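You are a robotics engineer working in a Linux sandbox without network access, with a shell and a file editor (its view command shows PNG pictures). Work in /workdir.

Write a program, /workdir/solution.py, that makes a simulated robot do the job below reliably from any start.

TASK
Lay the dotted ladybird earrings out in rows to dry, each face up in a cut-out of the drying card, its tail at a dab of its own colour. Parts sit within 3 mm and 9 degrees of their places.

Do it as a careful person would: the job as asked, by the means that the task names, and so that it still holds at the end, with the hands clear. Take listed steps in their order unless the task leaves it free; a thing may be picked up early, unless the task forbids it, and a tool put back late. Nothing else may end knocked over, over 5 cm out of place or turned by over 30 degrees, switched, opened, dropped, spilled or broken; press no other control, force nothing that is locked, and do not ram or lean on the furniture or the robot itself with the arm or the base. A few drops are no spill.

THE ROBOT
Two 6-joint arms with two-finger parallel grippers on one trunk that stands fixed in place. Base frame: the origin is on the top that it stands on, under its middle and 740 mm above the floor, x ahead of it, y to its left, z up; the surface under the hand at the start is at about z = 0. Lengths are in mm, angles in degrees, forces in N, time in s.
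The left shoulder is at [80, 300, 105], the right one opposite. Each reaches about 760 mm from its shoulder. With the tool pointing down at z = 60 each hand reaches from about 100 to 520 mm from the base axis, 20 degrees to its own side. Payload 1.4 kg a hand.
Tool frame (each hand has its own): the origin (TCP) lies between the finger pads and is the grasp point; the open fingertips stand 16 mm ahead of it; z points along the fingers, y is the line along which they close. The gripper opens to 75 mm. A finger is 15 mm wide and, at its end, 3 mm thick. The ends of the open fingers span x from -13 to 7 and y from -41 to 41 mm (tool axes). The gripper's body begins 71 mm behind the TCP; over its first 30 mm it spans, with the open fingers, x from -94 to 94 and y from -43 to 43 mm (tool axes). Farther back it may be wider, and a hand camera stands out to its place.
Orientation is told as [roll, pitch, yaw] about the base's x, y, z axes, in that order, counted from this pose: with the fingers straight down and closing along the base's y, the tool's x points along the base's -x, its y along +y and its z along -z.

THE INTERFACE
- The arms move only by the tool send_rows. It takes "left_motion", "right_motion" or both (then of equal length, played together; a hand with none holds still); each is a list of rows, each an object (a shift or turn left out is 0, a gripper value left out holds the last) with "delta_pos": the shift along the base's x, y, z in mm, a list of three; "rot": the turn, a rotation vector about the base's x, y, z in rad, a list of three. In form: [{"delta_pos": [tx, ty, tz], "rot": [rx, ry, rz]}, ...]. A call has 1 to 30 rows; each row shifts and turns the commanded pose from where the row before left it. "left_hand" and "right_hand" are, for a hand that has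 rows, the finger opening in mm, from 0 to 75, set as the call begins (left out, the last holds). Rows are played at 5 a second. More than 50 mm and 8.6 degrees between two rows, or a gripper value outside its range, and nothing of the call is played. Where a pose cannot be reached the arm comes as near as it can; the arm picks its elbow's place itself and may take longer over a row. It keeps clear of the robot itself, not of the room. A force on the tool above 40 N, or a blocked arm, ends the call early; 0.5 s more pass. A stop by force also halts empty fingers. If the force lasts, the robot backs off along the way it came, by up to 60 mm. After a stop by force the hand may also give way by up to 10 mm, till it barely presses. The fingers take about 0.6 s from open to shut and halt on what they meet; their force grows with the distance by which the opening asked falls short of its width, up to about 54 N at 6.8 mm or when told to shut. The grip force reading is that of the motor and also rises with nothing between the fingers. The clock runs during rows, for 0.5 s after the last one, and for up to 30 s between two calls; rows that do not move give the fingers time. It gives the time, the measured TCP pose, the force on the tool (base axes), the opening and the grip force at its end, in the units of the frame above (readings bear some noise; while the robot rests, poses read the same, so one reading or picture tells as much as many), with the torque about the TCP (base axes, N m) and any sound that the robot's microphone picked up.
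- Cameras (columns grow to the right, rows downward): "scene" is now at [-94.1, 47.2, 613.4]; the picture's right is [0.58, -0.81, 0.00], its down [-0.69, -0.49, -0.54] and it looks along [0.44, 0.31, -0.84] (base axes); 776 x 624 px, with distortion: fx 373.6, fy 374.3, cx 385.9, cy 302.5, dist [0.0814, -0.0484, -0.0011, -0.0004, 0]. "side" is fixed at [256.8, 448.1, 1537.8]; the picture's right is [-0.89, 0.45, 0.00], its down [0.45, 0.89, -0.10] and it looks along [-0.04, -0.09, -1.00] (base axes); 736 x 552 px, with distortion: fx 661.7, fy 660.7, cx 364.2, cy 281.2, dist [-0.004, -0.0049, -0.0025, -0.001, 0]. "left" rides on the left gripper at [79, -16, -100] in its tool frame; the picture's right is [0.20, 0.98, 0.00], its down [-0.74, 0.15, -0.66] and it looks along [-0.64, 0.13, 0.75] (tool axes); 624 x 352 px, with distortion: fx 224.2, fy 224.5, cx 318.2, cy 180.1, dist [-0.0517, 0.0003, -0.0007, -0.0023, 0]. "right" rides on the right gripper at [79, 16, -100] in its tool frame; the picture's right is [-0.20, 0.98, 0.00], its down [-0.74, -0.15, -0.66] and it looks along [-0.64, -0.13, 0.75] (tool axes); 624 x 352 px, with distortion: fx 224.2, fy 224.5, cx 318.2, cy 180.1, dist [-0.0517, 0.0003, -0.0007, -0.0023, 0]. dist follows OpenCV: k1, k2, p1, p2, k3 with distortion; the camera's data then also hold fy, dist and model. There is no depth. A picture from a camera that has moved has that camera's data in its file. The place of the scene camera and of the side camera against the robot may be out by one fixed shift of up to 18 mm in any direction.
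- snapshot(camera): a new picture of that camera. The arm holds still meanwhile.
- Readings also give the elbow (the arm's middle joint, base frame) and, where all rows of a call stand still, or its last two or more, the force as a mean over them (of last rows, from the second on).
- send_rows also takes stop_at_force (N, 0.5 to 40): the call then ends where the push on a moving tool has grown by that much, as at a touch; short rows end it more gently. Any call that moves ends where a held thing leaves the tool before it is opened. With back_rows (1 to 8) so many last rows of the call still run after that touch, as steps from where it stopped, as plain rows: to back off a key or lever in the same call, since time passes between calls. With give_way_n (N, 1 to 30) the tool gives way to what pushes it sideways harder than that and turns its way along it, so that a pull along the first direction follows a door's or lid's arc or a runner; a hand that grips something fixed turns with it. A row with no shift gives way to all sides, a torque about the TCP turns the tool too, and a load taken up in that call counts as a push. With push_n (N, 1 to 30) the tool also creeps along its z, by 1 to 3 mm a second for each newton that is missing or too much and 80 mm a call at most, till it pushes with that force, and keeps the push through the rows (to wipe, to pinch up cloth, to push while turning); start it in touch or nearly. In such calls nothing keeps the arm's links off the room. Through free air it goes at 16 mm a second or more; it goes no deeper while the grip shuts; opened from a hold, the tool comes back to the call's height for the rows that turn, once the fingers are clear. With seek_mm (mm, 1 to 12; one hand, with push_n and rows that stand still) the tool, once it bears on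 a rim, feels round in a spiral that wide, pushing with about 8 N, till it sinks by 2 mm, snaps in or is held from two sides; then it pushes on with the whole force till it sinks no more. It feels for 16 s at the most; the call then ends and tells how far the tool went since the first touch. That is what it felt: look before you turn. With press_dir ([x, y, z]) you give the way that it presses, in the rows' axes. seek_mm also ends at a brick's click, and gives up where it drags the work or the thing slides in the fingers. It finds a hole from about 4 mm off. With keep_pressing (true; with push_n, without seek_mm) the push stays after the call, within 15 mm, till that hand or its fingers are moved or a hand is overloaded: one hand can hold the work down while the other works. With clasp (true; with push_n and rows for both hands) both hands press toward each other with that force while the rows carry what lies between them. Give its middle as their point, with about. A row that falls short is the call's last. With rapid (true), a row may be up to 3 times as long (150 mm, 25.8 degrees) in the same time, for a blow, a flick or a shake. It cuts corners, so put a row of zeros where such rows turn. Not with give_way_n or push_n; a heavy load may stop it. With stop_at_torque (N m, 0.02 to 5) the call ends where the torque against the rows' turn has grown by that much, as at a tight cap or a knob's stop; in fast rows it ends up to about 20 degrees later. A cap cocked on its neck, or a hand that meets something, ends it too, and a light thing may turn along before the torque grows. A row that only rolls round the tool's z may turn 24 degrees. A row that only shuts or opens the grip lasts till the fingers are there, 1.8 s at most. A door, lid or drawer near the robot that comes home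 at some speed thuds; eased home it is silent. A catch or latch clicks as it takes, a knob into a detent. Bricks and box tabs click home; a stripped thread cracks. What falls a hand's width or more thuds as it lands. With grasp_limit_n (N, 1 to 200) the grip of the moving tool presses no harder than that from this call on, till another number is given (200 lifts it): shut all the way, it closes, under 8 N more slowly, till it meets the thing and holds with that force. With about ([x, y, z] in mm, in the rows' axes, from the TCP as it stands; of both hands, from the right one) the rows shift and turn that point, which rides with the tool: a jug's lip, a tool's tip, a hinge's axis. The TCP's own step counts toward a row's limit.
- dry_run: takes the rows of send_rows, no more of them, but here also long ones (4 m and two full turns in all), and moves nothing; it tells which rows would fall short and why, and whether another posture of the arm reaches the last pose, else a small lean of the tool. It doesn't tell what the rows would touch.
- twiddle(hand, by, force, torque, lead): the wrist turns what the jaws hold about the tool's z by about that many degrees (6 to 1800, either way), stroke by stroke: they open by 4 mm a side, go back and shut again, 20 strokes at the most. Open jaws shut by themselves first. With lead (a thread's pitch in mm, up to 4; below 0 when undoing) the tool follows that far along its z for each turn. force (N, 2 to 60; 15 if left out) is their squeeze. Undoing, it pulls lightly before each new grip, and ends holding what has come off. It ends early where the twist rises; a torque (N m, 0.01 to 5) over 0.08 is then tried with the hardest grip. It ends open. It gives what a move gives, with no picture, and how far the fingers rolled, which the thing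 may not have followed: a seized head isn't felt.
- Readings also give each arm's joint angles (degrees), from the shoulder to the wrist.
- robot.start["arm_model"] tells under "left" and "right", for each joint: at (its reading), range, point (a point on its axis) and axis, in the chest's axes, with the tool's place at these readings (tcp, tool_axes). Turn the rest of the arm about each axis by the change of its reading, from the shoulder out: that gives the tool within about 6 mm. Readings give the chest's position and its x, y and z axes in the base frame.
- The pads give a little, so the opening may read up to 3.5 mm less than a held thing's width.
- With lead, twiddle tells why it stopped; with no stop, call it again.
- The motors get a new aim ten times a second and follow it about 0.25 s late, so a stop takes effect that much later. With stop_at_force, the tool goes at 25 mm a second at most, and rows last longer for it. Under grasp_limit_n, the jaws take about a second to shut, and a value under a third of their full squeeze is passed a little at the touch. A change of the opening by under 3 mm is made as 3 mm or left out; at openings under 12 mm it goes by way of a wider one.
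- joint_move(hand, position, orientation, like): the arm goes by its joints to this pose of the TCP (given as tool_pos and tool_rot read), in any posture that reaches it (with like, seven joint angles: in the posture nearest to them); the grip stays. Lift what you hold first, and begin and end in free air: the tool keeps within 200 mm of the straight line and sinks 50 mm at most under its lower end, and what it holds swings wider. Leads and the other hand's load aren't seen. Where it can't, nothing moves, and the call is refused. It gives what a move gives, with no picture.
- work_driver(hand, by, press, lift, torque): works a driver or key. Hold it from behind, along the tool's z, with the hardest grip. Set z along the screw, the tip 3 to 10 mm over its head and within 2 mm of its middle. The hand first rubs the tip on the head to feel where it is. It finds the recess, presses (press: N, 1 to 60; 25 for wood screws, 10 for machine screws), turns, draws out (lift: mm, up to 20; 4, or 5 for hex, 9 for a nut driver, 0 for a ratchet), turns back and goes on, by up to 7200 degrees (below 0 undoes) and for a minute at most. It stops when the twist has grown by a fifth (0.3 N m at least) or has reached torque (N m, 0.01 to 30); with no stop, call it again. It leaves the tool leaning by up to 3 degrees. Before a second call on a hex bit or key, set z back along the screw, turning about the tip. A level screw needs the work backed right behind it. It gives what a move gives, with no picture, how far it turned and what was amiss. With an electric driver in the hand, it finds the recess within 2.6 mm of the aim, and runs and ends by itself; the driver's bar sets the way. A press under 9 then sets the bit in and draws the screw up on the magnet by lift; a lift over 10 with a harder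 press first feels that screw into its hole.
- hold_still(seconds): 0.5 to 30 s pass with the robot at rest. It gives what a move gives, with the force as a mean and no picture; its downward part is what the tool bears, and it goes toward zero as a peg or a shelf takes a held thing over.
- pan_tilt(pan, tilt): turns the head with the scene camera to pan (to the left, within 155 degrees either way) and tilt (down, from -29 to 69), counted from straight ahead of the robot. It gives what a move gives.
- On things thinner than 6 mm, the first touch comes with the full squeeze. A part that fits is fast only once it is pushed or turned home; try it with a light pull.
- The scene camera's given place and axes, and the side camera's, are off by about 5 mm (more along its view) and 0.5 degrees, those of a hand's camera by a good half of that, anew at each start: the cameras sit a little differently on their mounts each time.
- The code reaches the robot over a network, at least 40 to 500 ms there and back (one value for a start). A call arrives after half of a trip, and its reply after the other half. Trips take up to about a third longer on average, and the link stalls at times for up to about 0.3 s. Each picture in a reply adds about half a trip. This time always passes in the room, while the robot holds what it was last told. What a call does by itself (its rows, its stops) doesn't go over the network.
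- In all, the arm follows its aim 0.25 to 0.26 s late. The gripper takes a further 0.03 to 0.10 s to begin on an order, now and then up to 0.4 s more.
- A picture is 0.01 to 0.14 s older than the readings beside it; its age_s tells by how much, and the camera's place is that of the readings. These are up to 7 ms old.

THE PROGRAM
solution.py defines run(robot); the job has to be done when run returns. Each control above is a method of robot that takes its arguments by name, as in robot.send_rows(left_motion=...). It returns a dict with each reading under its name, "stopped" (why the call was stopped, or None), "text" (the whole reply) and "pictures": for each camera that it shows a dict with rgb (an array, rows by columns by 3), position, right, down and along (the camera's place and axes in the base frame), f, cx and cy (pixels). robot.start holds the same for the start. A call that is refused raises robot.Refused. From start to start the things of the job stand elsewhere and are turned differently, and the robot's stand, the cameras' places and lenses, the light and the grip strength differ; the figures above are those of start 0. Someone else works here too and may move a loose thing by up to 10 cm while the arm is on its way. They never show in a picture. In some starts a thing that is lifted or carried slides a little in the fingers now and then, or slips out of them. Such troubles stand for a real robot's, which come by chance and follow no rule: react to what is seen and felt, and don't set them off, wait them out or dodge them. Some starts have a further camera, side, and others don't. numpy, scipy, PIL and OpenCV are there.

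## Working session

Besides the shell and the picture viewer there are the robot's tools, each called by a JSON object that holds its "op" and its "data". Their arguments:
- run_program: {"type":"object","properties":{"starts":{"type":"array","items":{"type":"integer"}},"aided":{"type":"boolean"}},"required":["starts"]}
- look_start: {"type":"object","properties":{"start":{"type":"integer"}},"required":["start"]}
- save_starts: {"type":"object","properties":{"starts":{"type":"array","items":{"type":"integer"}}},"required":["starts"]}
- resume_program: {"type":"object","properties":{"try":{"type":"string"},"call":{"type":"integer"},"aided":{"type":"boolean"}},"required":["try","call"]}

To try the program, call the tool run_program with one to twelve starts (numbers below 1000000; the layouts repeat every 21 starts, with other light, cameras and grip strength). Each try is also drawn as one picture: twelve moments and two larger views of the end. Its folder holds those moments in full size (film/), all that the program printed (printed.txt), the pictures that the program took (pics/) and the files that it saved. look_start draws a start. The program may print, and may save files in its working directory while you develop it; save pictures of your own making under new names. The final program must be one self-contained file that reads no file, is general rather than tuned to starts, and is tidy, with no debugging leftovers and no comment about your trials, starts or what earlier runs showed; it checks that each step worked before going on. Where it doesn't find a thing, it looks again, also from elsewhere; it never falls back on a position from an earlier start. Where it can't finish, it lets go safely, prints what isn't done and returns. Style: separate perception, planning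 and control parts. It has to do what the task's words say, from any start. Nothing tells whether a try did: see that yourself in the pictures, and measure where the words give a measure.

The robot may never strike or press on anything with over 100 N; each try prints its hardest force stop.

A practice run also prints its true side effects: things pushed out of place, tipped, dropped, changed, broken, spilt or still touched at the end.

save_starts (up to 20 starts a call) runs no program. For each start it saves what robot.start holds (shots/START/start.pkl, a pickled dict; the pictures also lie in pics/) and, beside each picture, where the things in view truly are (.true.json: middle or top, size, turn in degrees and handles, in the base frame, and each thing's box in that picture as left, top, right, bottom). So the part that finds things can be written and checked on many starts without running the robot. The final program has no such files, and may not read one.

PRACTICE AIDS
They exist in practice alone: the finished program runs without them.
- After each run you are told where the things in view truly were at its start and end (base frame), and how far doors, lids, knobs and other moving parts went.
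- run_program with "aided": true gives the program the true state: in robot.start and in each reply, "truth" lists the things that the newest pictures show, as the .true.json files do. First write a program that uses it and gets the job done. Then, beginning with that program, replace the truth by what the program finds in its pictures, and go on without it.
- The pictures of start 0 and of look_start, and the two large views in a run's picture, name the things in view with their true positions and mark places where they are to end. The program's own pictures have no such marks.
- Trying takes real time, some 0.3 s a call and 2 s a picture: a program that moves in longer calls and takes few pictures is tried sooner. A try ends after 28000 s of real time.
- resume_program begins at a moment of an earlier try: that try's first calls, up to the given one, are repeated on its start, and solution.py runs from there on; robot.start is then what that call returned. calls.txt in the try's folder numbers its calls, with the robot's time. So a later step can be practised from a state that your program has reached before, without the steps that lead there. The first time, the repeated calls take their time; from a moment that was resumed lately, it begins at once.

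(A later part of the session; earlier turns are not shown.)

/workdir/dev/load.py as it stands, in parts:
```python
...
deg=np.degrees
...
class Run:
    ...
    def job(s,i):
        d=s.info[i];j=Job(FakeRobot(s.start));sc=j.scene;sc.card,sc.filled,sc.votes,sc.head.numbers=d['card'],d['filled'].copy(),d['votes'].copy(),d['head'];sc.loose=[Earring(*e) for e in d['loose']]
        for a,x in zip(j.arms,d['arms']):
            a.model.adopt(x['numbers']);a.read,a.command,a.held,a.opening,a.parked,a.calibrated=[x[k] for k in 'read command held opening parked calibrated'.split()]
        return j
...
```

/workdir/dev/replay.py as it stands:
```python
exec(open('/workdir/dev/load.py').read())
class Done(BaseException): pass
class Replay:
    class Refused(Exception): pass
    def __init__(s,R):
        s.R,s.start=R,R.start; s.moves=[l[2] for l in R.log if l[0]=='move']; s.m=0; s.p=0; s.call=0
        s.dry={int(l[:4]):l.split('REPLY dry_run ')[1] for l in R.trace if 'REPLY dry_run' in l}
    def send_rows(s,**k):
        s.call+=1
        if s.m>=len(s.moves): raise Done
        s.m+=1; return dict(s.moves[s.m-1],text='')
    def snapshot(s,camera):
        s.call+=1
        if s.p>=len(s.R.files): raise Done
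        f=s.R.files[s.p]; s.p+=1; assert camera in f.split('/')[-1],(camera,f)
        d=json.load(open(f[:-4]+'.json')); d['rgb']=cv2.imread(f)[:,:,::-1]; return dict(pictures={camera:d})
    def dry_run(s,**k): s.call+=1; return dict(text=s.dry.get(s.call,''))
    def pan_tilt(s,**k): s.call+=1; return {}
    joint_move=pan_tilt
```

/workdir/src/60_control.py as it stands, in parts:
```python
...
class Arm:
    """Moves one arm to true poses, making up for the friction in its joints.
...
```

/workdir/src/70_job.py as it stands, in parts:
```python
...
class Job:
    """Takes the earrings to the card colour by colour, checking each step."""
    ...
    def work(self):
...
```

```bash
cd /workdir; cat > dev/k4.py <<'E'
exec(open('/workdir/dev/load.py').read())
KK=np.array([1,1,1,57.3,57.3,57.3])
for name,call in (('023_start30',711),('023_start38',411),('023_start34',439),('023_start34',738),('023_start63',462)):
    R=Run(name)
    ms=[l[2] for l in R.log if l[0]=='settle' and l[1]==call][0]
    P=[k for k,d in R.info.items() if call-31<=d['call']<=call]
    print(name,call,'links',deg(R.job(P[-1]).arms[0].links))
    mv={l[1]:l for l in R.log if l[0]=='move'}
    last=None
    for m,k in zip(ms,P[-len(ms):]):
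        a=R.job(k).arms[0]; L=a.links
        print('  ',m*KK,'|',None if last is None else deg(L-last)); last=L
E
python3 dev/k4.py
```

```text
023_start30 711 links [  8.25  11.52 127.51  67.74  -8.93  19.51]
   [-1.44 -0.98 -0.73 -0.36  0.69  0.17] | None
   [ 0.9   0.04 -0.59 -0.01 -0.25  0.09] | [ 0.01 -0.5  -0.01 -0.52 -0.24 -0.  ]
   [ 0.9   0.14 -0.57 -0.07 -0.21  0.01] | [ 0.01 -0.01 -0.01  0.04 -0.    0.07]
   [ 0.92  0.17 -0.54 -0.07 -0.2   0.02] | [-0.    0.    0.   -0.    0.01  0.01]
   [ 0.92  0.15 -0.52 -0.06 -0.2   0.03] | [-0.07  0.01 -0.01  0.   -0.    0.  ]
   [ 0.93  0.21 -0.55 -0.07 -0.23  0.04] | [-0.09  0.03  0.   -0.02  0.01 -0.02]
   [ 1.    0.19 -0.52 -0.05 -0.25  0.04] | [ 0.01 -0.02 -0.01  0.03 -0.    0.  ]
   [ 1.02  0.14 -0.49 -0.06 -0.22  0.04] | [ 0.09  0.02 -0.02 -0.   -0.01  0.01]
   [ 1.03  0.17 -0.49 -0.05 -0.25  0.05] | [ 0.08  0.01 -0.02 -0.   -0.01  0.02]
   [ 1.    0.22 -0.48 -0.04 -0.28  0.06] | [ 0.04 -0.03  0.01  0.02 -0.01  0.01]
   [ 0.97  0.3  -0.39 -0.07 -0.21  0.07] | [-0.01  0.02  0.    0.01  0.01  0.  ]
   [ 0.98  0.21 -0.41  0.01 -0.25  0.16] | [-0.06  0.01 -0.02  0.01  0.   -0.14]
   [ 0.95  0.23 -0.42 -0.02 -0.23  0.18] | [-0.04 -0.01  0.01 -0.01  0.01 -0.  ]
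   [ 0.9   0.21 -0.31 -0.01 -0.16  0.16] | [ 0.11  0.01 -0.01  0.04 -0.01  0.01]
   [ 0.92  0.24 -0.29 -0.01 -0.16  0.18] | [-0.01 -0.    0.   -0.    0.   -0.  ]
023_start38 411 links [ -6.78 -11.71 140.12  58.67   3.65 -26.07]
   [-0.23 -0.16 -1.7   0.17 -0.49 -0.08] | None
   [-1.83  0.09 -0.72  0.14  0.22  0.24] | [-0.02 -0.72  0.07 -0.13 -0.01 -0.37]
   [-1.79  0.07 -0.75  0.13  0.23  0.24] | [-0.08  0.04  0.01  0.   -0.02 -0.01]
   [-1.79  0.1  -0.78  0.11  0.26  0.25] | [ 0.06 -0.01  0.01  0.    0.01 -0.01]
   [-1.49  0.07 -0.69  0.13  0.15  0.25] | [-0.47  0.08 -0.04  0.04  0.03 -0.12]
   [-1.35  0.23 -1.15  0.13  0.01  0.18] | [ 0.19  0.21  0.   -0.08  0.03  0.06]
   [-1.43  0.12 -1.56  0.17 -0.06 -0.03] | [ 0.26  0.2   0.04 -0.16 -0.01  0.34]
   [-1.81  0.12 -1.18  0.17  0.13 -0.02] | [ 0.21 -0.21 -0.    0.05 -0.01  0.1 ]
   [-1.33  0.06 -1.14  0.18 -0.05 -0.02] | [-0.3   0.   -0.05  0.19  0.01 -0.15]
   [-1.36  0.06 -1.14  0.19 -0.04 -0.02] | [-0.03  0.01 -0.02  0.02  0.01 -0.01]
   [-1.4   0.1  -1.15  0.17 -0.01 -0.02] | [ 0.15 -0.    0.02 -0.04 -0.    0.05]
   [-1.4   0.08 -1.14  0.18 -0.05  0.  ] | [-0.04  0.02 -0.01  0.    0.   -0.01]
   [-1.42  0.08 -1.16  0.18 -0.05 -0.  ] | [ 0.16  0.02  0.02 -0.03 -0.01  0.05]
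   [-1.2   0.03 -1.51  0.18 -0.2   0.  ] | [-0.16  0.25 -0.01 -0.05  0.02 -0.05]
   [-1.39  0.04 -1.42  0.17 -0.11  0.01] | [ 0.09 -0.01 -0.01 -0.04 -0.    0.01]
023_start34 439 links [ 34.2    1.87 126.24  55.96  -3.68  32.19]
   [ 0.47 -2.45 -0.95 -0.21  0.47 -0.41] | None
   [ 0.41 -1.23 -0.86  0.41  0.6   0.49] | [-0.22  0.02 -0.1  -0.14 -0.58 -0.92]
   [ 0.72 -0.84 -0.77  0.63  0.71 -0.27] | [-0.29 -0.01 -0.01 -0.04 -0.23  0.46]
   [ 1.12 -0.41 -0.67  1.1   0.87 -0.12] | [-0.33  0.03  0.06 -0.18 -0.54 -0.49]
   [ 0.91  0.08 -0.5   1.42  1.11 -0.31] | [-0.13  0.01 -0.1   0.11 -0.37  0.06]
   [ 1.28  0.17 -0.53  1.61  1.04 -0.04] | [-0.04  0.01  0.05 -0.18 -0.09 -0.31]
   [ 1.19  0.52 -0.38  1.86  1.23 -0.22] | [-0.16  0.03 -0.01 -0.01 -0.32  0.  ]
   [ 1.58  0.79 -0.48  1.92  1.14 -0.33] | [-0.01  0.02  0.03 -0.19 -0.02  0.12]
   [ 1.48  0.8  -0.46  1.93  1.18 -0.33] | [ 0.09 -0.02 -0.02  0.07 -0.02 -0.03]
   [ 1.43  0.79 -0.48  1.93  1.19 -0.33] | [ 0.03  0.    0.01 -0.01 -0.   -0.04]
   [ 1.43  0.8  -0.49  1.92  1.21 -0.34] | [ 0.02  0.02 -0.03  0.04  0.    0.02]
   [ 1.41  0.8  -0.48  1.93  1.2  -0.34] | [-0.04 -0.01  0.04 -0.04 -0.01 -0.01]
   [ 1.37  0.8  -0.5   1.92  1.22 -0.34] | [-0.12 -0.    0.    0.01  0.   -0.01]
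   [ 1.35  0.8  -0.49  1.92  1.23 -0.34] | [ 0.01  0.03 -0.05  0.03 -0.01  0.02]
   [ 1.34  0.78 -0.48  1.92  1.23 -0.34] | [-0.01 -0.    0.01 -0.   -0.    0.  ]
023_start34 738 links [ 32.65 -10.87 136.04  50.23   4.61  29.95]
   [-0.58 -0.68 -1.85 -0.23  0.69  0.27] | None
   [ 2.39  1.35  0.36  0.51 -0.39  0.18] | [-0.14 -0.7  -0.1  -0.56 -0.    0.11]
   [ 1.69  0.77 -0.02  0.36 -0.14  0.06] | [-0.01  0.13  0.03  0.18 -0.01  0.09]
   [ 1.46  0.9  -0.59  0.32 -0.01 -0.35] | [-0.    0.16 -0.    0.05  0.03  0.43]
   [ 1.43  0.85 -0.59  0.32  0.02 -0.35] | [-0.02  0.02  0.   -0.03  0.   -0.02]
   [ 2.13  1.28 -1.13  0.35 -0.03 -0.36] | [ 0.    0.16 -0.04 -0.22 -0.    0.01]
   [ 1.87  1.1  -1.01  0.33 -0.01 -0.35] | [ 0.07 -0.06  0.05  0.05 -0.    0.01]
   [ 1.75  0.94 -1.05  0.31  0.02 -0.38] | [-0.   -0.02 -0.01  0.08  0.   -0.02]
   [ 1.2   0.57 -0.3   0.34 -0.01 -0.34] | [-0.13 -0.27  0.07  0.19 -0.02 -0.06]
   [ 1.45  0.01 -0.58  0.27  0.05 -0.5 ] | [-0.11  0.11 -0.04  0.07  0.03  0.07]
   [ 0.72  0.33 -0.52  0.53  0.39  0.51] | [-0.13 -0.04  0.01 -0.   -0.55 -1.08]
   [ 1.56  1.1  -0.53  0.7   0.21  0.25] | [-0.03  0.07  0.   -0.33 -0.06  0.21]
   [ 1.48  1.   -0.7   0.67  0.27  0.24] | [ 0.02  0.06 -0.02  0.06  0.03  0.  ]
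   [ 1.64  0.55 -0.99  0.61  0.32  0.12] | [-0.08  0.09 -0.03  0.04 -0.    0.08]
   [ 1.68  1.04 -1.02  0.72  0.34 -0.5 ] | [ 0.    0.09 -0.03 -0.06  0.    0.6 ]
023_start63 462 links [  63.68  -14.2   141.6    45.73   12.07 -102.51]
   [-0.12  0.86 -1.73 -0.1  -0.48  0.22] | None
   [ 0.98  0.21 -0.45 -0.02 -0.93 -0.19] | [ 0.35 -0.21 -0.04  0.03  0.41  0.59]
   [ 1.96  1.47 -0.32  0.66 -1.29 -1.41] | [ 0.02  0.01 -0.04 -0.55  0.    1.19]
   [ 1.26  2.71 -0.51  0.29 -1.21  0.16] | [ 0.27 -0.04  0.    0.14 -0.04 -1.36]
   [ 0.77  1.75 -0.58  0.26 -1.09 -0.25] | [ 0.08 -0.01  0.06  0.18 -0.01  0.51]
   [ 0.04  2.06 -0.68  0.2  -1.07 -0.07] | [ 0.15  0.06 -0.03  0.05 -0.02 -0.02]
   [ 1.6   1.15  0.17 -0.23 -1.74  0.01] | [ 0.08  0.02  0.05 -0.07  0.79 -0.07]
   [ 1.27  0.72  0.11 -0.3  -1.67  0.03] | [-0.02 -0.03  0.02  0.13 -0.01 -0.  ]
   [ 1.26  0.75  0.06 -0.29 -1.63  0.03] | [ 0.01  0.05  0.04 -0.09 -0.02 -0.01]
   [ 0.86  0.55 -0.33 -0.37 -1.62  0.05] | [ 0.15  0.   -0.    0.1   0.01  0.16]
   [ 0.9   1.12 -0.48 -0.24 -1.71  0.06] | [ 0.06 -0.01  0.03 -0.17  0.02  0.04]
   [ 0.73  1.4  -0.52 -0.22 -1.69  0.12] | [ 0.13 -0.01  0.02  0.01 -0.02  0.05]
   [-0.21  2.22 -0.57 -0.2  -1.71  0.31] | [ 0.31 -0.03  0.03 -0.02  0.02  0.12]
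   [ 1.56  0.35  0.2  -0.57 -2.45 -0.28] | [0.03 0.05 0.02 0.02 0.83 0.61]
   [ 1.18  0.69 -0.13 -0.61 -2.38  0.05] | [ 0.2   0.02  0.04 -0.04  0.   -0.16]
```

```bash
cd /workdir; grep -c "doesn't come to its" runs/02[123]_*/trace.txt runs/018*/trace.txt | tr '\n' ' '; echo; grep -c "has been moved" runs/02[123]_*/trace.txt runs/018*/trace.txt | tr '\n' ' '; echo; grep -c "didn't close" runs/02[123]_*/trace.txt runs/018*/trace.txt | tr '\n' ' '; echo; diff -r dev/old/src_v7 src | grep -v "^---" | cut -c1-170 | head -150
```

```text
runs/021_start0/trace.txt:0 runs/021_start10/trace.txt:0 runs/021_start14/trace.txt:0 runs/021_start15/trace.txt:0 runs/021_start19/trace.txt:0 runs/021_start20/trace.txt:0 runs/021_start3/trace.txt:0 runs/021_start4/trace.txt:0 runs/021_start6/trace.txt:0 runs/021_start7/trace.txt:0 runs/022_start1/trace.txt:0 runs/022_start12/trace.txt:1 runs/022_start14/trace.txt:0 runs/022_start17/trace.txt:0 runs/022_start18/trace.txt:0 runs/022_start19/trace.txt:0 runs/022_start8/trace.txt:0 runs/022_start9/trace.txt:0 runs/023_start23/trace.txt:0 runs/023_start26/trace.txt:0 runs/023_start29/trace.txt:0 runs/023_start30/trace.txt:1 runs/023_start32/trace.txt:0 runs/023_start33/trace.txt:0 runs/023_start34/trace.txt:2 runs/023_start37/trace.txt:0 runs/023_start38/trace.txt:1 runs/023_start63/trace.txt:1 runs/018_start11/trace.txt:0 runs/018_start13/trace.txt:0 runs/018_start16/trace.txt:0 runs/018_start2/trace.txt:0 runs/018_start3/trace.txt:0 runs/018_start4/trace.txt:0 runs/018_start5/trace.txt:0 runs/018_start8/trace.txt:0 
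runs/021_start0/trace.txt:0 runs/021_start10/trace.txt:0 runs/021_start14/trace.txt:0 runs/021_start15/trace.txt:0 runs/021_start19/trace.txt:0 runs/021_start20/trace.txt:0 runs/021_start3/trace.txt:0 runs/021_start4/trace.txt:0 runs/021_start6/trace.txt:0 runs/021_start7/trace.txt:0 runs/022_start1/trace.txt:0 runs/022_start12/trace.txt:0 runs/022_start14/trace.txt:0 runs/022_start17/trace.txt:0 runs/022_start18/trace.txt:0 runs/022_start19/trace.txt:0 runs/022_start8/trace.txt:1 runs/022_start9/trace.txt:0 runs/023_start23/trace.txt:0 runs/023_start26/trace.txt:0 runs/023_start29/trace.txt:1 runs/023_start30/trace.txt:0 runs/023_start32/trace.txt:0 runs/023_start33/trace.txt:0 runs/023_start34/trace.txt:0 runs/023_start37/trace.txt:0 runs/023_start38/trace.txt:6 runs/023_start63/trace.txt:0 runs/018_start11/trace.txt:0 runs/018_start13/trace.txt:0 runs/018_start16/trace.txt:0 runs/018_start2/trace.txt:0 runs/018_start3/trace.txt:0 runs/018_start4/trace.txt:0 runs/018_start5/trace.txt:0 runs/018_start8/trace.txt:0 
runs/021_start0/trace.txt:0 runs/021_start10/trace.txt:1 runs/021_start14/trace.txt:0 runs/021_start15/trace.txt:1 runs/021_start19/trace.txt:0 runs/021_start20/trace.txt:0 runs/021_start3/trace.txt:0 runs/021_start4/trace.txt:0 runs/021_start6/trace.txt:0 runs/021_start7/trace.txt:0 runs/022_start1/trace.txt:0 runs/022_start12/trace.txt:1 runs/022_start14/trace.txt:0 runs/022_start17/trace.txt:0 runs/022_start18/trace.txt:0 runs/022_start19/trace.txt:0 runs/022_start8/trace.txt:0 runs/022_start9/trace.txt:0 runs/023_start23/trace.txt:0 runs/023_start26/trace.txt:0 runs/023_start29/trace.txt:0 runs/023_start30/trace.txt:3 runs/023_start32/trace.txt:0 runs/023_start33/trace.txt:0 runs/023_start34/trace.txt:0 runs/023_start37/trace.txt:1 runs/023_start38/trace.txt:0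 runs/023_start63/trace.txt:0 runs/018_start11/trace.txt:0 runs/018_start13/trace.txt:0 runs/018_start16/trace.txt:0 runs/018_start2/trace.txt:0 runs/018_start3/trace.txt:0 runs/018_start4/trace.txt:0 runs/018_start5/trace.txt:0 runs/018_start8/trace.txt:0 
diff -r dev/old/src_v7/10_geometry.py src/10_geometry.py
71a72,77
> def sight_slope(camera, place):
>     """How far the line of sight from a camera's pose to a place runs in x and y for each mm that it falls."""
>     way = place - camera[..., :3, 3]
>     return way[..., :2] / -way[..., 2:]
> 
> 
diff -r dev/old/src_v7/45_scene.py src/45_scene.py
8a9,10
> NECK = np.array([14.0, 0.0, HOOK_HEIGHT])
> NECK_PLAY = 0.85              # the neck lies higher than this where the hook rests on the card's top
27a30
>         self.sightings = [[] for _ in DABS]   # for each cut-out: slopes of sight, and where the neck seemed to lie
170c173,174
<         """Whether a picture, which shows the card at this pose, shows an earring lying right in a cut-out."""
>         """Whether a picture, which shows the card at this pose, and the earlier ones of a cut-out
>         show an earring lying right down in it."""
175,176c179,194
<         miss = pose_step(inverse(seat) @ picture.pose @ fit.seen)[[0, 1, 5]]
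<         return np.all(np.abs(miss) < SEAT_PLAY)
>         camera = inverse(seat) @ picture.pose
>         lying, slope = camera @ fit.seen, sight_slope(camera, NECK)
>         if np.all(np.abs(slope) < (0.9, 0.45)):
>             self.sightings[slot].append(np.r_[slope, apply(lying, NECK[None])[0, :2]])
>         return np.all(np.abs(pose_step(lying)[[0, 1, 5]]) < SEAT_PLAY) and self.parallax(slot)[1] < NECK_PLAY
> 
>     def parallax(self, slot):
>         """How unlike the views of a cut-out have been, and how far above its floor they put the earring's neck."""
>         sightings = np.reshape(self.sightings[slot] or np.zeros(4), (-1, 4))
>         slopes, places = np.split(sightings - sightings.mean(0), 2, 1)
>         spread = np.linalg.norm(slopes)
>         return spread, (slopes * places).sum() / max(spread, 0.3) ** 2
> 
>     def new_slope(self, slot):
>         """A slope of sight along a cut-out, from the end that it has been seen from least."""
>         return self.card[:2, 0] * (-0.45 if sum(each[0] for each in self.sightings[slot]) > 0 else 0.45)
diff -r dev/old/src_v7/50_plan.py src/50_plan.py
284,285c284,286
<     def view(self, arm, place, heights):
<         """The cost, the tool pose and the risk of this arm's best view of a place from one of these heights."""
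>     def view(self, arm, place, heights, slope=None):
>         """The cost, the tool pose and the risk of this arm's best view of a place from one of these heights,
>         near this slope of sight if one is given."""
290,291c291,292
<         links = arm.model.solve(tools)
<         links[~self.in_sight(arm, tools @ arm.model.mount, place[None] + DOME_MIDDLE)[:, 0]] = np.nan
>         links, cameras = arm.model.solve(tools), tools @ arm.model.mount
>         links[~self.in_sight(arm, cameras, place[None] + DOME_MIDDLE)[:, 0]] = np.nan
296a298,299
>         if slope is not None:
>             costs += (((sight_slope(cameras, place) - slope) / 0.17) ** 2).sum(1)
diff -r dev/old/src_v7/60_control.py src/60_control.py
120,121c120,121
<     def slide(self, tool, step=12.0, rehearse=False):
<         """Go along a straight line to a true tool pose."""
>     def slide(self, tool, rehearse=False):
>         """Go along a straight line to a true tool pose, slowly enough for the wrist to keep up."""
124c124
<         count = int(max(np.linalg.norm(way[:3]) / step, np.linalg.norm(way[3:]) / rad(0.4 * step))) + 1
>         count = int(max(np.linalg.norm(way[:3]) / 4, np.linalg.norm(way[3:]) / rad(2))) + 1
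167c167,170
<         """The step of those joints that promise to bring the miss down farthest."""
>         """The step of those joints that promise to bring the miss down farthest.
> 
>         Height weighs extra, or a miss in it just beyond the tolerance would never be worth a step.
>         """
169c172
<         misses = self.miss(trials, grip, goal) / tolerance
>         misses = self.miss(trials, grip, goal) / tolerance * (1, 1, 1.45, 1, 1, 1)
197c200
<                 self.slide(tool, 6.0)
>                 self.slide(tool)
209c212
<         self.slide(pose(place=(*shift, -press)) @ self.tool, 5.0)
>         self.slide(pose(place=(*shift, -press)) @ self.tool)
diff -r dev/old/src_v7/70_job.py src/70_job.py
12,14c12,15
<     PICK_TOLERANCE = np.r_[1.5, 1.5, 2.5, rad([2, 2, 2.5])]
<     SEAT_TOLERANCE = np.r_[0.4, 0.4, 1.1, rad([2.5, 2.5, 1.0])]
<     DRIFT = pose(place=(0.55, 0.0, 0.0))      # of an earring from the fingers to its rest, in the tool frame
>     PICK_TOLERANCE = np.r_[1.5, 1.5, 3.0, rad([2, 2, 2.5])]
>     SEAT_TOLERANCE = np.r_[0.4, 0.4, 1.5, rad([2.5, 2.5, 1.0])]
>     DRIFT = pose(place=(0.45, 0.0, 0.0))      # of an earring from the fingers to its rest, in the tool frame
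>     RELEASE = pose(place=(-0.3, 0.0, DROP))   # from a seat; a round tail slides in, but a hook would catch
55c56
<     def look_at(self, place, heights, most_risk=BARRED):
>     def look_at(self, place, heights, slope=None, most_risk=BARRED):
57c58
<         (_, tool, risk), arm = min(((self.planner.view(arm, place, heights), arm) for arm in self.arms),
>         (_, tool, risk), arm = min(((self.planner.view(arm, place, heights, slope), arm) for arm in self.arms),
63c64
<             tool = self.planner.view(arm, place, heights)[1]
>             tool = self.planner.view(arm, place, heights, slope)[1]
218c219,221
<             return self.DRIFT @ arm.held, raised(self.card_in(picture, arm.tool @ arm.held) @ SEATS[slot], DROP)
>             if not same_place(inverse(arm.held) @ held, np.eye(4), 0.75, rad(2.7)):
>                 arm.held = held
>             return self.DRIFT @ arm.held, self.card_in(picture, arm.tool @ arm.held) @ SEATS[slot] @ self.RELEASE
221c224
<         arm.slide(raised(aim()[1] @ inverse(arm.held), 1.5), 8.0, rehearse=True)
>         arm.slide(raised(aim()[1] @ inverse(arm.held), 1.0), rehearse=True)
225a229
>         self.scene.sightings[slot].clear()
316c320
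<                     arm, picture = self.look_at(place, self.VIEW_HEIGHTS[1], 14)
>                     arm, picture = self.look_at(place, self.VIEW_HEIGHTS[1], most_risk=14)
336,338c340,345
<         """Look at the first of these filled cut-outs and its neighbours, and strike them off."""
<         near = [slot for slot in due if apart(SEATS[slot], SEATS[due[0]]) < 50]
<         _, picture = self.look_at((self.scene.card @ SEATS[near])[:, :3, 3].mean(0), self.VIEW_HEIGHTS[0])
>         """Look at the first of these filled cut-outs from a new side; strike it off, and its neighbour
>         too if the side is new for that."""
>         first, scene = due[0], self.scene
>         near = [slot for slot in due if apart(SEATS[slot], SEATS[first]) < 50]
>         middle = (scene.card @ SEATS[near])[:, :3, 3].mean(0)
>         _, picture = self.look_at(middle, self.VIEW_HEIGHTS[0], scene.new_slope(first))
341,343c348,351
<             due.remove(slot)
<             if not self.scene.is_seated(picture, card, slot):
<                 self.scene.reopen(slot)
>             if not scene.is_seated(picture, card, slot):
>                 scene.reopen(slot)
>             if slot == first or not scene.filled[slot] or scene.parallax(slot)[0] > 0.4:
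>                 due.remove(slot)
```

```bash
cd /workdir; cat > dev/k5.py <<'E'
exec(open('/workdir/dev/replay.py').read())
name,call=sys.argv[1],int(sys.argv[2])
R=Run(name); rb=Replay(R); job=Job(rb)
_p=Arm.pulse
def p(self,step):
    L=self.links; lag=self.lag.copy(); _p(self,step)
    if call-31<=rb.call<=call:
        f=rb.moves[rb.m-1][self.hand+'_ft_force']
        print(rb.call,'step',deg(step),'got',deg(self.links-L),'lag-',deg(lag[0]),'+',deg(lag[1]),f)
    if rb.call>call: raise Done
Arm.pulse=p
try: job.work()
except Done: print('done',rb.call,rb.p)
E
(python3 dev/k5.py 023_start30 711 > /tmp/a1.txt 2>&1 &) ; python3 dev/k5.py 023_start38 411; python3 dev/k5.py 023_start34 439; sleep 5; cat /tmp/a1.txt
```

```text
384 step [ 0.   -0.76  0.    0.34  0.   -0.19] got [-0.15 -0.76  0.18 -0.21  0.03 -0.41] lag- [-0.62 -1.58 -1.45 -0.28 -0.62 -0.17] + [0.73 0.55 0.55 1.28 0.84 0.85] [-0.4, -0.2, 0.9]
386 step [0.   0.   0.   0.44 0.   0.  ] got [-0.27  0.02  0.08 -0.07 -0.04 -0.14] lag- [-0.62 -1.58 -1.45 -0.28 -0.62 -0.12] + [0.73 0.55 0.55 1.28 0.84 0.85] [-1.8, 0.1, 0.6]
388 step [0.   0.   0.   0.43 0.   0.  ] got [-0.11 -0.02  0.07 -0.07 -0.02 -0.09] lag- [-0.62 -1.58 -1.45 -0.28 -0.62 -0.12] + [0.73 0.55 0.55 1.28 0.84 0.85] [-1.5, 0.7, 0.4]
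390 step [0.   0.   0.   0.43 0.   0.  ] got [-0.39 -0.02 -0.01  0.11  0.02 -0.  ] lag- [-0.62 -1.58 -1.45 -0.28 -0.62 -0.12] + [0.73 0.55 0.55 1.28 0.84 0.85] [-1.7, 0.3, 1.5]
392 step [0.   0.   0.   0.36 0.   0.  ] got [ 0.19  0.14  0.03  0.08 -0.01  0.06] lag- [-0.62 -1.58 -1.45 -0.28 -0.62 -0.12] + [0.73 0.55 0.55 1.28 0.84 0.85] [-3.5, 1.5, 1.2]
394 step [0.   0.   0.   0.31 0.   0.22] got [ 0.02  0.14  0.11 -0.13 -0.06  0.15] lag- [-0.62 -1.58 -1.45 -0.28 -0.62 -0.12] + [0.73 0.55 0.55 1.28 0.84 0.85] [-2.6, -0.2, 0.3]
396 step [ 0.   -0.51  0.    0.52  0.    0.  ] got [-0.1  -0.25  0.04  0.02 -0.05 -0.13] lag- [-0.62 -1.58 -1.45 -0.28 -0.62 -0.12] + [0.73 0.55 0.55 1.28 0.84 0.88] [-3.1, -0.7, 1.3]
398 step [0.   0.   0.   0.44 0.   0.  ] got [-0.47  0.01  0.03  0.13  0.04 -0.17] lag- [-0.62 -1.64 -1.45 -0.28 -0.62 -0.12] + [0.73 0.55 0.55 1.28 0.84 0.88] [-2.4, -0.6, 0.8]
400 step [0.   0.   0.   0.33 0.   0.  ] got [-0.17  0.02  0.08 -0.08  0.04 -0.1 ] lag- [-0.62 -1.64 -1.45 -0.28 -0.62 -0.12] + [0.73 0.55 0.55 1.28 0.84 0.88] [-2.3, 0.0, 0.4]
402 step [0.   0.   0.   0.33 0.   0.  ] got [-0.03  0.03  0.09 -0.1   0.02 -0.01] lag- [-0.62 -1.64 -1.45 -0.28 -0.62 -0.12] + [0.73 0.55 0.55 1.28 0.84 0.88] [-0.9, -0.7, 0.9]
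404 step [0.   0.   0.   0.34 0.   0.  ] got [-0.16  0.04  0.06 -0.06  0.03 -0.1 ] lag- [-0.62 -1.64 -1.45 -0.28 -0.62 -0.12] + [0.73 0.55 0.55 1.28 0.84 0.88] [-1.5, -0.4, 1.0]
406 step [0.   0.   0.   0.34 0.   0.  ] got [-0.01  0.02  0.1  -0.09  0.02 -0.02] lag- [-0.62 -1.64 -1.45 -0.28 -0.62 -0.12] + [0.73 0.55 0.55 1.28 0.84 0.88] [-2.5, -1.8, 0.2]
408 step [0.   0.   0.   0.35 0.   0.  ] got [-0.26  0.25  0.04 -0.03  0.03 -0.07] lag- [-0.62 -1.64 -1.45 -0.28 -0.62 -0.12] + [0.73 0.55 0.55 1.28 0.84 0.88] [-2.8, -0.4, 0.0]
410 step [ 0.   -0.52  0.    0.47  0.    0.  ] got [-0.07 -0.04  0.05 -0.05 -0.04 -0.05] lag- [-0.62 -1.64 -1.45 -0.28 -0.62 -0.12] + [0.73 0.55 0.55 1.28 0.84 0.88] [-2.4, 0.1, 0.3]
done 455 136
412 step [ 0.    0.    0.   -0.26 -0.82 -0.4 ] got [-0.3  -0.06 -0.04 -0.13 -0.65 -1.02] lag- [-0.47 -1.46 -1.55 -0.28 -0.43 -0.39] + [0.76 0.55 0.55 1.28 0.77 0.65] [0.4, 1.7, 1.9]
414 step [ 0.    0.    0.    0.   -0.27  0.65] got [-0.25 -0.13  0.11 -0.09 -0.2   0.45] lag- [-0.47 -1.46 -1.55 -0.34 -0.5  -0.23] + [0.76 0.55 0.55 1.28 0.77 0.65] [1.5, 1.8, 2.0]
416 step [ 0.    0.    0.    0.   -0.41 -0.28] got [-0.29 -0.14  0.12 -0.2  -0.57 -0.43] lag- [-0.47 -1.46 -1.55 -0.34 -0.53 -0.23] + [0.76 0.55 0.55 1.28 0.77 0.74] [0.1, 2.6, 1.3]
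418 step [ 0.    0.    0.    0.16 -0.31  0.  ] got [-0.08 -0.06 -0.04  0.14 -0.36  0.14] lag- [-0.47 -1.46 -1.55 -0.34 -0.46 -0.17] + [0.76 0.55 0.55 1.28 0.77 0.74] [-1.7, 0.6, 1.3]
420 step [ 0.    0.    0.    0.16 -0.19 -0.27] got [-0.01 -0.14  0.12 -0.18 -0.07 -0.3 ] lag- [-0.47 -1.46 -1.55 -0.34 -0.44 -0.17] + [0.76 0.55 0.55 1.28 0.77 0.74] [-0.9, 0.7, 1.5]
422 step [ 0.    0.    0.    0.27 -0.18  0.  ] got [-0.21 -0.19  0.18 -0.04 -0.37 -0.01] lag- [-0.47 -1.46 -1.55 -0.34 -0.49 -0.15] + [0.76 0.55 0.55 1.28 0.77 0.74] [-2.6, -1.7, -0.2]
424 step [0.   0.   0.   0.31 0.   0.18] got [-0.01 -0.19  0.18 -0.17  0.01  0.11] lag- [-0.47 -1.46 -1.55 -0.34 -0.41 -0.15] + [0.76 0.55 0.55 1.28 0.77 0.74] [-1.1, -0.4, 1.3]
426 step [ 0.    0.    0.    0.38 -0.11 -0.27] got [ 0.01 -0.19  0.15  0.04 -0.1  -0.09] lag- [-0.47 -1.46 -1.55 -0.34 -0.41 -0.15] + [0.76 0.55 0.55 1.28 0.77 0.76] [0.2, 1.0, 2.1]
428 step [0.   0.   0.   0.38 0.   0.  ] got [ 0.01 -0.1   0.16 -0.04  0.    0.01] lag- [-0.47 -1.46 -1.55 -0.34 -0.42 -0.23] + [0.76 0.55 0.55 1.28 0.77 0.76] [0.4, 0.6, 1.4]
430 step [0.   0.   0.   0.38 0.   0.  ] got [-0.03 -0.11  0.13 -0.    0.    0.05] lag- [-0.47 -1.46 -1.55 -0.34 -0.42 -0.23] + [0.76 0.55 0.55 1.28 0.77 0.76] [-0.7, -0.9, 1.5]
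432 step [0.   0.   0.   0.38 0.   0.  ] got [-0.05 -0.13  0.17 -0.05  0.    0.03] lag- [-0.47 -1.46 -1.55 -0.34 -0.42 -0.23] + [0.76 0.55 0.55 1.28 0.77 0.76] [0.2, 1.0, 0.9]
434 step [0.   0.   0.   0.37 0.   0.  ] got [-0.13 -0.11  0.12 -0.    0.01  0.02] lag- [-0.47 -1.46 -1.55 -0.34 -0.42 -0.23] + [0.76 0.55 0.55 1.28 0.77 0.76] [0.2, 1.0, 1.4]
436 step [0.   0.   0.   0.36 0.   0.  ] got [-0.   -0.11  0.12 -0.02  0.01  0.04] lag- [-0.47 -1.46 -1.55 -0.34 -0.42 -0.23] + [0.76 0.55 0.55 1.28 0.77 0.76] [-2.2, -0.3, 1.9]
438 step [0.   0.   0.   0.36 0.   0.  ] got [-0.01 -0.14  0.17 -0.05  0.02  0.02] lag- [-0.47 -1.46 -1.55 -0.34 -0.42 -0.23] + [0.76 0.55 0.55 1.28 0.77 0.76] [-1.9, -0.6, 1.7]
done 477 137
684 step [ 0.   -0.55  0.   -0.18 -0.23  0.  ] got [ 0.   -0.6   0.08 -0.48 -0.24 -0.  ] lag- [-0.32 -1.33 -1.33 -0.28 -0.78 -0.36] + [0.53 0.55 0.55 1.28 0.65 0.53] [0.2, 0.0, -0.3]
686 step [0.   0.   0.   0.26 0.   0.16] got [ 0.04 -0.08  0.07  0.07  0.04  0.12] lag- [-0.32 -1.32 -1.33 -0.28 -0.78 -0.36] + [0.53 0.55 0.55 1.28 0.65 0.53] [-1.2, -0.3, -0.1]
688 step [0.   0.   0.   0.25 0.   0.  ] got [ 0.02 -0.05  0.05  0.03  0.04  0.05] lag- [-0.32 -1.32 -1.33 -0.28 -0.78 -0.36] + [0.53 0.55 0.55 1.28 0.65 0.55] [-0.3, -0.6, -1.1]
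690 step [0.   0.   0.   0.26 0.   0.  ] got [-0.05 -0.05  0.05  0.03  0.02  0.06] lag- [-0.32 -1.32 -1.33 -0.28 -0.78 -0.36] + [0.53 0.55 0.55 1.28 0.65 0.55] [0.7, -0.6, 0.3]
692 step [0.   0.   0.   0.26 0.   0.  ] got [-0.1  -0.07  0.1  -0.    0.03  0.05] lag- [-0.32 -1.32 -1.33 -0.28 -0.78 -0.36] + [0.53 0.55 0.55 1.28 0.65 0.55] [-2.3, -0.4, -0.6]
694 step [0.   0.   0.   0.27 0.   0.  ] got [ 0.04 -0.07  0.04  0.06  0.04  0.01] lag- [-0.32 -1.32 -1.33 -0.28 -0.78 -0.36] + [0.53 0.55 0.55 1.28 0.65 0.55] [-2.5, -0.5, -0.9]
696 step [0.   0.   0.   0.28 0.   0.  ] got [ 0.11 -0.08  0.06  0.04  0.01  0.08] lag- [-0.32 -1.32 -1.33 -0.28 -0.78 -0.36] + [0.53 0.55 0.55 1.28 0.65 0.55] [-1.0, -0.5, -1.4]
698 step [0.   0.   0.   0.28 0.   0.  ] got [ 0.11 -0.07  0.06  0.03  0.02  0.06] lag- [-0.32 -1.32 -1.33 -0.28 -0.78 -0.36] + [0.53 0.55 0.55 1.28 0.65 0.55] [-1.5, -0.3, 0.4]
700 step [0.   0.   0.   0.29 0.   0.  ] got [-0.   -0.12  0.1   0.02 -0.06  0.03] lag- [-0.32 -1.32 -1.33 -0.28 -0.78 -0.36] + [0.53 0.55 0.55 1.28 0.65 0.55] [-0.7, -1.3, 0.2]
702 step [0.   0.   0.   0.28 0.   0.  ] got [-0.   -0.07  0.09  0.02  0.03  0.06] lag- [-0.32 -1.32 -1.33 -0.28 -0.78 -0.36] + [0.53 0.55 0.55 1.28 0.65 0.55] [-0.7, -0.3, -0.5]
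704 step [ 0.    0.    0.    0.26  0.   -0.14] got [-0.07 -0.09  0.08  0.01  0.   -0.09] lag- [-0.32 -1.32 -1.33 -0.28 -0.78 -0.36] + [0.53 0.55 0.55 1.28 0.65 0.55] [-1.4, -0.1, 1.2]
706 step [0.   0.   0.   0.27 0.   0.  ] got [-0.02 -0.12  0.1   0.03  0.01  0.03] lag- [-0.32 -1.32 -1.33 -0.28 -0.78 -0.38] + [0.53 0.55 0.55 1.28 0.65 0.55] [-0.4, -0.4, 0.1]
708 step [0.   0.   0.   0.27 0.   0.  ] got [ 0.06 -0.02  0.05  0.08 -0.05  0.04] lag- [-0.32 -1.32 -1.33 -0.28 -0.78 -0.38] + [0.53 0.55 0.55 1.28 0.65 0.55] [-1.1, 0.0, 0.2]
710 step [0.   0.   0.   0.25 0.   0.  ] got [-0.07 -0.03  0.06  0.04 -0.04  0.02] lag- [-0.32 -1.32 -1.33 -0.28 -0.78 -0.38] + [0.53 0.55 0.55 1.28 0.65 0.55] [-1.8, -0.9, -0.1]
done 768 227
```

```bash
cd /workdir; cat >> dev/replay.py <<'E'
def own_code(R):
    exec(compile(open(R.dir+'/solution.py').read().split('# ---- development only')[0],'sol','exec'),globals())
E
cat > dev/k6.py <<'E'
exec(open('/workdir/dev/replay.py').read())
R=Run(sys.argv[1]); own_code(R); rb=Replay(R); job=Job(rb); H=[]
_l=Arm.learn
def l(self,ways,over,rate):
    H.append((rb.call,self.hand,rate,ways,over,self.lag.copy(),self.links,self.held is not None,sys._getframe(2).f_code.co_name,sys._getframe(3).f_code.co_name)); _l(self,ways,over,rate)
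Arm.learn=l
try: job.work()
except (Done,AssertionError): pass
print(sys.argv[1],'done',rb.call,rb.p,len(R.files)); pickle.dump(H,open(f'/tmp/lag_{sys.argv[1]}.pkl','wb'))
E
export OMP_NUM_THREADS=1 OPENBLAS_NUM_THREADS=1; echo 023_start34 023_start30 023_start26 022_start9 022_start17 023_start38 | xargs -n1 -P2 python3 dev/k6.py
cat > dev/k7.py <<'E'
import pickle,sys,numpy as np
np.set_printoptions(suppress=True,linewidth=200,precision=2,sign=' ',floatmode='fixed')
for n in sys.argv[1:]:
    H=pickle.load(open(f'/tmp/lag_{n}.pkl','rb')); print(n)
    for h in H[::max(1,len(H)//12)]: print('  ',h[0],h[1],np.degrees(h[5][0]),np.degrees(h[5][1]))
E
python3 dev/k7.py 023_start34 023_start30 023_start26 022_start9 022_start17 023_start38
```

```text
023_start34 done 866 265 265
023_start30 done 865 255 255
022_start9 done 611 179 179
023_start26 done 674 208 208
022_start17 done 766 232 232
023_start38 done 921 257 257
023_start34
   1 left [-0.68 -1.60 -1.05 -0.78 -0.80 -0.62] [ 0.68  1.05  1.05  0.78  0.80  0.62]
   79 left [-0.50 -1.11 -0.86 -0.73 -0.61 -0.55] [ 0.56  0.69  0.87  0.43  0.72  0.48]
   153 left [-0.38 -1.39 -1.29 -0.33 -0.69 -0.57] [ 0.63  0.60  0.68  0.95  0.70  0.77]
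   220 left [-0.33 -1.16 -1.55 -0.28 -0.62 -0.60] [ 0.69  0.62  0.55  1.28  0.73  0.66]
   292 left [-0.52 -1.21 -1.55 -0.28 -0.57 -0.38] [ 0.44  0.55  0.55  1.28  0.77  0.49]
   361 left [-0.45 -1.67 -1.55 -0.28 -0.48 -0.40] [ 0.45  0.86  0.56  1.28  0.81  0.47]
   422 left [-0.47 -1.46 -1.55 -0.34 -0.49 -0.15] [ 0.76  0.55  0.55  1.28  0.77  0.74]
   492 left [-0.60 -1.10 -1.46 -0.38 -0.50 -0.61] [ 0.65  0.69  0.57  1.06  0.66  0.68]
   563 left [-0.49 -1.35 -1.23 -0.31 -0.46 -0.58] [ 0.36  0.71  0.66  1.03  0.66  0.55]
   629 left [-0.77 -1.60 -1.31 -0.28 -0.54 -0.68] [ 0.46  0.55  0.62  1.20  0.64  0.58]
   699 left [-0.77 -2.03 -1.55 -0.28 -0.56 -0.85] [ 0.40  0.67  0.61  1.28  0.73  0.52]
   769 left [-0.89 -1.18 -1.55 -0.28 -0.41 -0.69] [ 0.47  0.55  0.63  1.12  0.85  0.65]
   844 left [-0.48 -1.10 -1.09 -0.79 -0.61 -0.51] [ 0.50  0.90  0.80  0.63  0.56  0.62]
023_start30
   1 left [-0.68 -1.60 -1.05 -0.78 -0.80 -0.62] [ 0.68  1.05  1.05  0.78  0.80  0.62]
   81 left [-0.63 -1.18 -1.07 -0.73 -0.78 -0.41] [ 0.46  0.69  0.90  0.68  0.71  0.38]
   145 left [-0.76 -1.42 -0.74 -0.81 -0.63 -0.78] [ 0.51  0.55  0.99  0.89  0.88  0.64]
   217 left [-0.89 -1.42 -1.05 -0.54 -0.66 -0.70] [ 0.41  0.97  0.89  0.75  0.78  0.27]
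   287 left [-0.97 -1.22 -0.87 -0.45 -0.57 -0.78] [ 0.73  0.55  0.75  0.70  0.68  0.71]
   349 left [-0.66 -1.42 -1.03 -0.44 -0.70 -0.43] [ 0.71  0.55  0.95  1.10  0.63  0.52]
   416 left [-0.90 -1.10 -1.35 -0.28 -0.75 -0.52] [ 0.66  0.55  0.55  1.19  0.51  0.38]
   488 left [-0.50 -1.65 -1.43 -0.28 -0.82 -0.43] [ 0.68  0.72  0.60  1.22  0.69  0.74]
   573 left [-0.55 -1.24 -1.26 -0.48 -0.94 -0.65] [ 0.49  1.42  0.55  0.48  0.69  0.57]
   643 left [-0.24 -1.10 -1.17 -0.28 -0.73 -0.32] [ 0.59  0.57  0.55  0.92  0.79  0.60]
   708 left [-0.32 -1.32 -1.33 -0.28 -0.78 -0.38] [ 0.53  0.55  0.55  1.28  0.65  0.55]
   783 left [-0.49 -1.34 -0.89 -0.91 -0.68 -0.48] [ 0.60  0.82  1.08  0.65  0.79  0.52]
   861 left [-1.18 -1.10 -0.55 -0.84 -0.69 -0.97] [ 0.38  0.55  0.95  0.68  0.86  0.15]
023_start26
   1 left [-0.68 -1.60 -1.05 -0.78 -0.80 -0.62] [ 0.68  1.05  1.05  0.78  0.80  0.62]
   62 left [-0.35 -1.10 -1.18 -0.82 -0.89 -0.70] [ 0.54  0.91  0.90  0.48  0.91  0.97]
   107 left [-0.56 -1.10 -1.03 -0.72 -0.85 -0.77] [ 0.45  1.10  0.78  0.39  0.62  0.77]
   169 right [-0.53 -1.14 -1.10 -0.74 -0.86 -0.46] [ 0.52  1.11  0.85  0.64  1.04  0.57]
   227 right [-0.48 -1.10 -1.20 -0.84 -0.85 -0.48] [ 0.62  0.70  0.83  0.73  0.78  0.84]
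   287 left [-0.51 -1.10 -0.89 -0.71 -0.86 -0.81] [ 0.33  0.69  0.91  0.57  0.64  0.77]
   338 left [-0.40 -1.10 -1.24 -0.28 -0.78 -0.47] [ 0.54  0.75  0.55  0.77  0.68  0.83]
   391 left [-0.55 -1.33 -1.52 -0.28 -0.89 -0.89] [ 0.39  0.85  0.55  0.92  0.76  0.78]
   445 left [-0.84 -1.20 -1.55 -0.28 -0.76 -0.85] [ 0.22  0.75  0.55  1.28  0.68  0.65]
   505 right [-0.37 -1.16 -0.96 -0.90 -0.77 -0.50] [ 0.52  0.97  0.90  0.73  0.79  0.60]
   554 right [-0.33 -1.25 -0.98 -0.87 -0.75 -0.28] [ 0.65  1.03  0.97  0.67  0.81  0.57]
   614 left [-0.61 -1.10 -1.02 -0.52 -0.90 -0.78] [ 0.37  0.74  0.57  0.54  0.71  0.68]
022_start9
   1 left [-0.68 -1.60 -1.05 -0.78 -0.80 -0.62] [ 0.68  1.05  1.05  0.78  0.80  0.62]
   53 left [-0.39 -1.10 -1.06 -0.63 -0.74 -0.72] [ 0.59  0.55  0.56  0.74  0.79  0.63]
   105 left [-0.62 -1.15 -0.98 -0.86 -0.66 -0.67] [ 0.39  1.09  0.55  0.50  0.78  0.30]
   153 left [-0.44 -1.16 -0.99 -0.83 -0.67 -0.72] [ 0.32  1.03  0.64  0.55  0.71  0.35]
   203 left [-0.51 -1.11 -1.04 -0.81 -0.66 -0.76] [ 0.53  0.74  0.85  0.63  0.71  0.52]
   253 left [-0.51 -1.10 -1.01 -0.85 -0.61 -0.60] [ 0.49  0.66  0.85  0.43  0.60  0.35]
   303 left [-0.35 -1.18 -0.93 -1.11 -0.53 -0.50] [ 0.54  0.84  0.92  0.56  0.69  0.64]
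   354 left [-0.40 -1.10 -1.01 -0.84 -0.62 -0.49] [ 0.37  0.82  0.84  0.28  0.62  0.26]
   409 left [-0.53 -1.23 -0.87 -0.98 -0.62 -0.67] [ 0.39  0.94  0.76  0.47  0.52  0.47]
   456 left [-0.82 -1.10 -1.05 -0.67 -0.75 -0.67] [ 0.42  1.06  0.55  0.67  0.66  0.31]
   504 left [-0.71 -1.14 -0.87 -0.53 -0.69 -0.50] [ 0.49  0.60  0.73  0.65  0.54  0.53]
   551 left [-0.74 -1.42 -1.40 -0.72 -0.67 -0.32] [ 0.55  0.96  0.91  0.93  0.61  0.44]
   604 left [-0.78 -1.10 -1.01 -0.63 -0.63 -0.52] [ 0.31  0.71  0.61  0.70  0.62  0.54]
022_start17
   1 left [-0.68 -1.60 -1.05 -0.78 -0.80 -0.62] [ 0.68  1.05  1.05  0.78  0.80  0.62]
   74 left [-0.52 -1.10 -1.15 -0.74 -0.75 -0.54] [ 0.69  0.91  0.80  0.69  0.85  0.62]
   139 left [-0.54 -1.10 -1.09 -0.57 -0.66 -0.60] [ 0.57  1.00  0.63  0.47  0.75  0.45]
   204 left [-0.68 -1.10 -1.03 -0.43 -0.75 -0.62] [ 0.30  0.91  0.57  0.72  0.82  0.20]
   274 left [-0.53 -1.10 -1.32 -0.28 -0.70 -0.51] [ 0.43  0.75  0.55  0.88  0.69  0.45]
   348 left [-0.28 -1.10 -1.36 -0.28 -0.85 -0.47] [ 0.56  0.79  0.55  0.81  0.65  0.70]
   408 left [-0.22 -1.10 -1.39 -0.36 -0.78 -0.34] [ 0.76  0.98  0.55  0.89  0.75  0.65]
   468 left [-0.18 -1.10 -1.55 -0.28 -1.02 -0.15] [ 0.96  1.24  0.55  1.05  0.97  0.86]
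   527 left [-0.18 -1.36 -1.41 -0.31 -0.49 -0.12] [ 1.18  1.12  0.57  0.89  0.91  1.01]
   583 left [-0.43 -1.10 -1.55 -0.46 -0.71 -0.32] [ 0.98  1.33  0.55  0.95  0.79  0.58]
   639 left [-0.23 -1.17 -1.46 -0.54 -0.95 -0.33] [ 1.04  1.10  0.60  0.63  0.59  0.62]
   701 left [-0.24 -1.10 -1.55 -0.72 -0.63 -0.17] [ 1.05  1.25  0.55  0.74  0.84  0.92]
   765 left [-0.18 -1.10 -1.36 -0.57 -0.98 -0.12] [ 1.18  1.12  0.56  0.79  0.71  0.99]
023_start38
   1 left [-0.68 -1.60 -1.05 -0.78 -0.80 -0.62] [ 0.68  1.05  1.05  0.78  0.80  0.62]
   80 left [-0.39 -1.10 -1.11 -0.72 -0.78 -0.51] [ 0.57  0.91  0.79  0.66  0.73  0.61]
   156 left [-0.50 -1.31 -1.50 -0.40 -0.74 -0.29] [ 0.49  1.20  0.57  0.91  0.78  0.46]
   227 left [-0.41 -1.18 -1.25 -0.40 -0.60 -0.45] [ 0.27  0.81  0.55  0.91  0.71  0.49]
   307 left [-0.34 -1.20 -1.55 -0.28 -0.85 -0.45] [ 0.21  0.55  0.55  1.28  0.75  0.49]
   376 left [-0.65 -1.49 -1.47 -0.28 -0.60 -0.15] [ 0.80  0.56  0.55  1.28  0.86  0.92]
   445 left [-0.63 -1.40 -1.55 -0.28 -0.72 -0.21] [ 0.95  0.62  0.75  0.91  0.78  1.05]
   505 left [-0.64 -1.10 -1.55 -0.28 -0.93 -0.60] [ 0.55  1.44  0.55  0.87  0.68  0.41]
   587 left [-0.45 -1.10 -1.04 -0.50 -0.79 -0.22] [ 0.48  0.55  0.63  0.83  0.71  0.35]
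   666 left [-0.40 -1.45 -1.45 -0.42 -0.77 -0.44] [ 0.51  0.88  0.59  1.15  0.75  0.61]
   746 left [-0.29 -1.10 -1.35 -0.60 -0.85 -0.42] [ 0.49  0.85  0.70  0.82  0.78  0.43]
   833 left [-0.28 -1.10 -0.92 -0.75 -0.77 -0.44] [ 0.36  0.60  0.67  0.64  0.68  0.28]
   920 left [-0.66 -1.10 -1.02 -0.31 -0.74 -0.39] [ 0.63  0.55  0.65  0.85  0.73  0.58]
```

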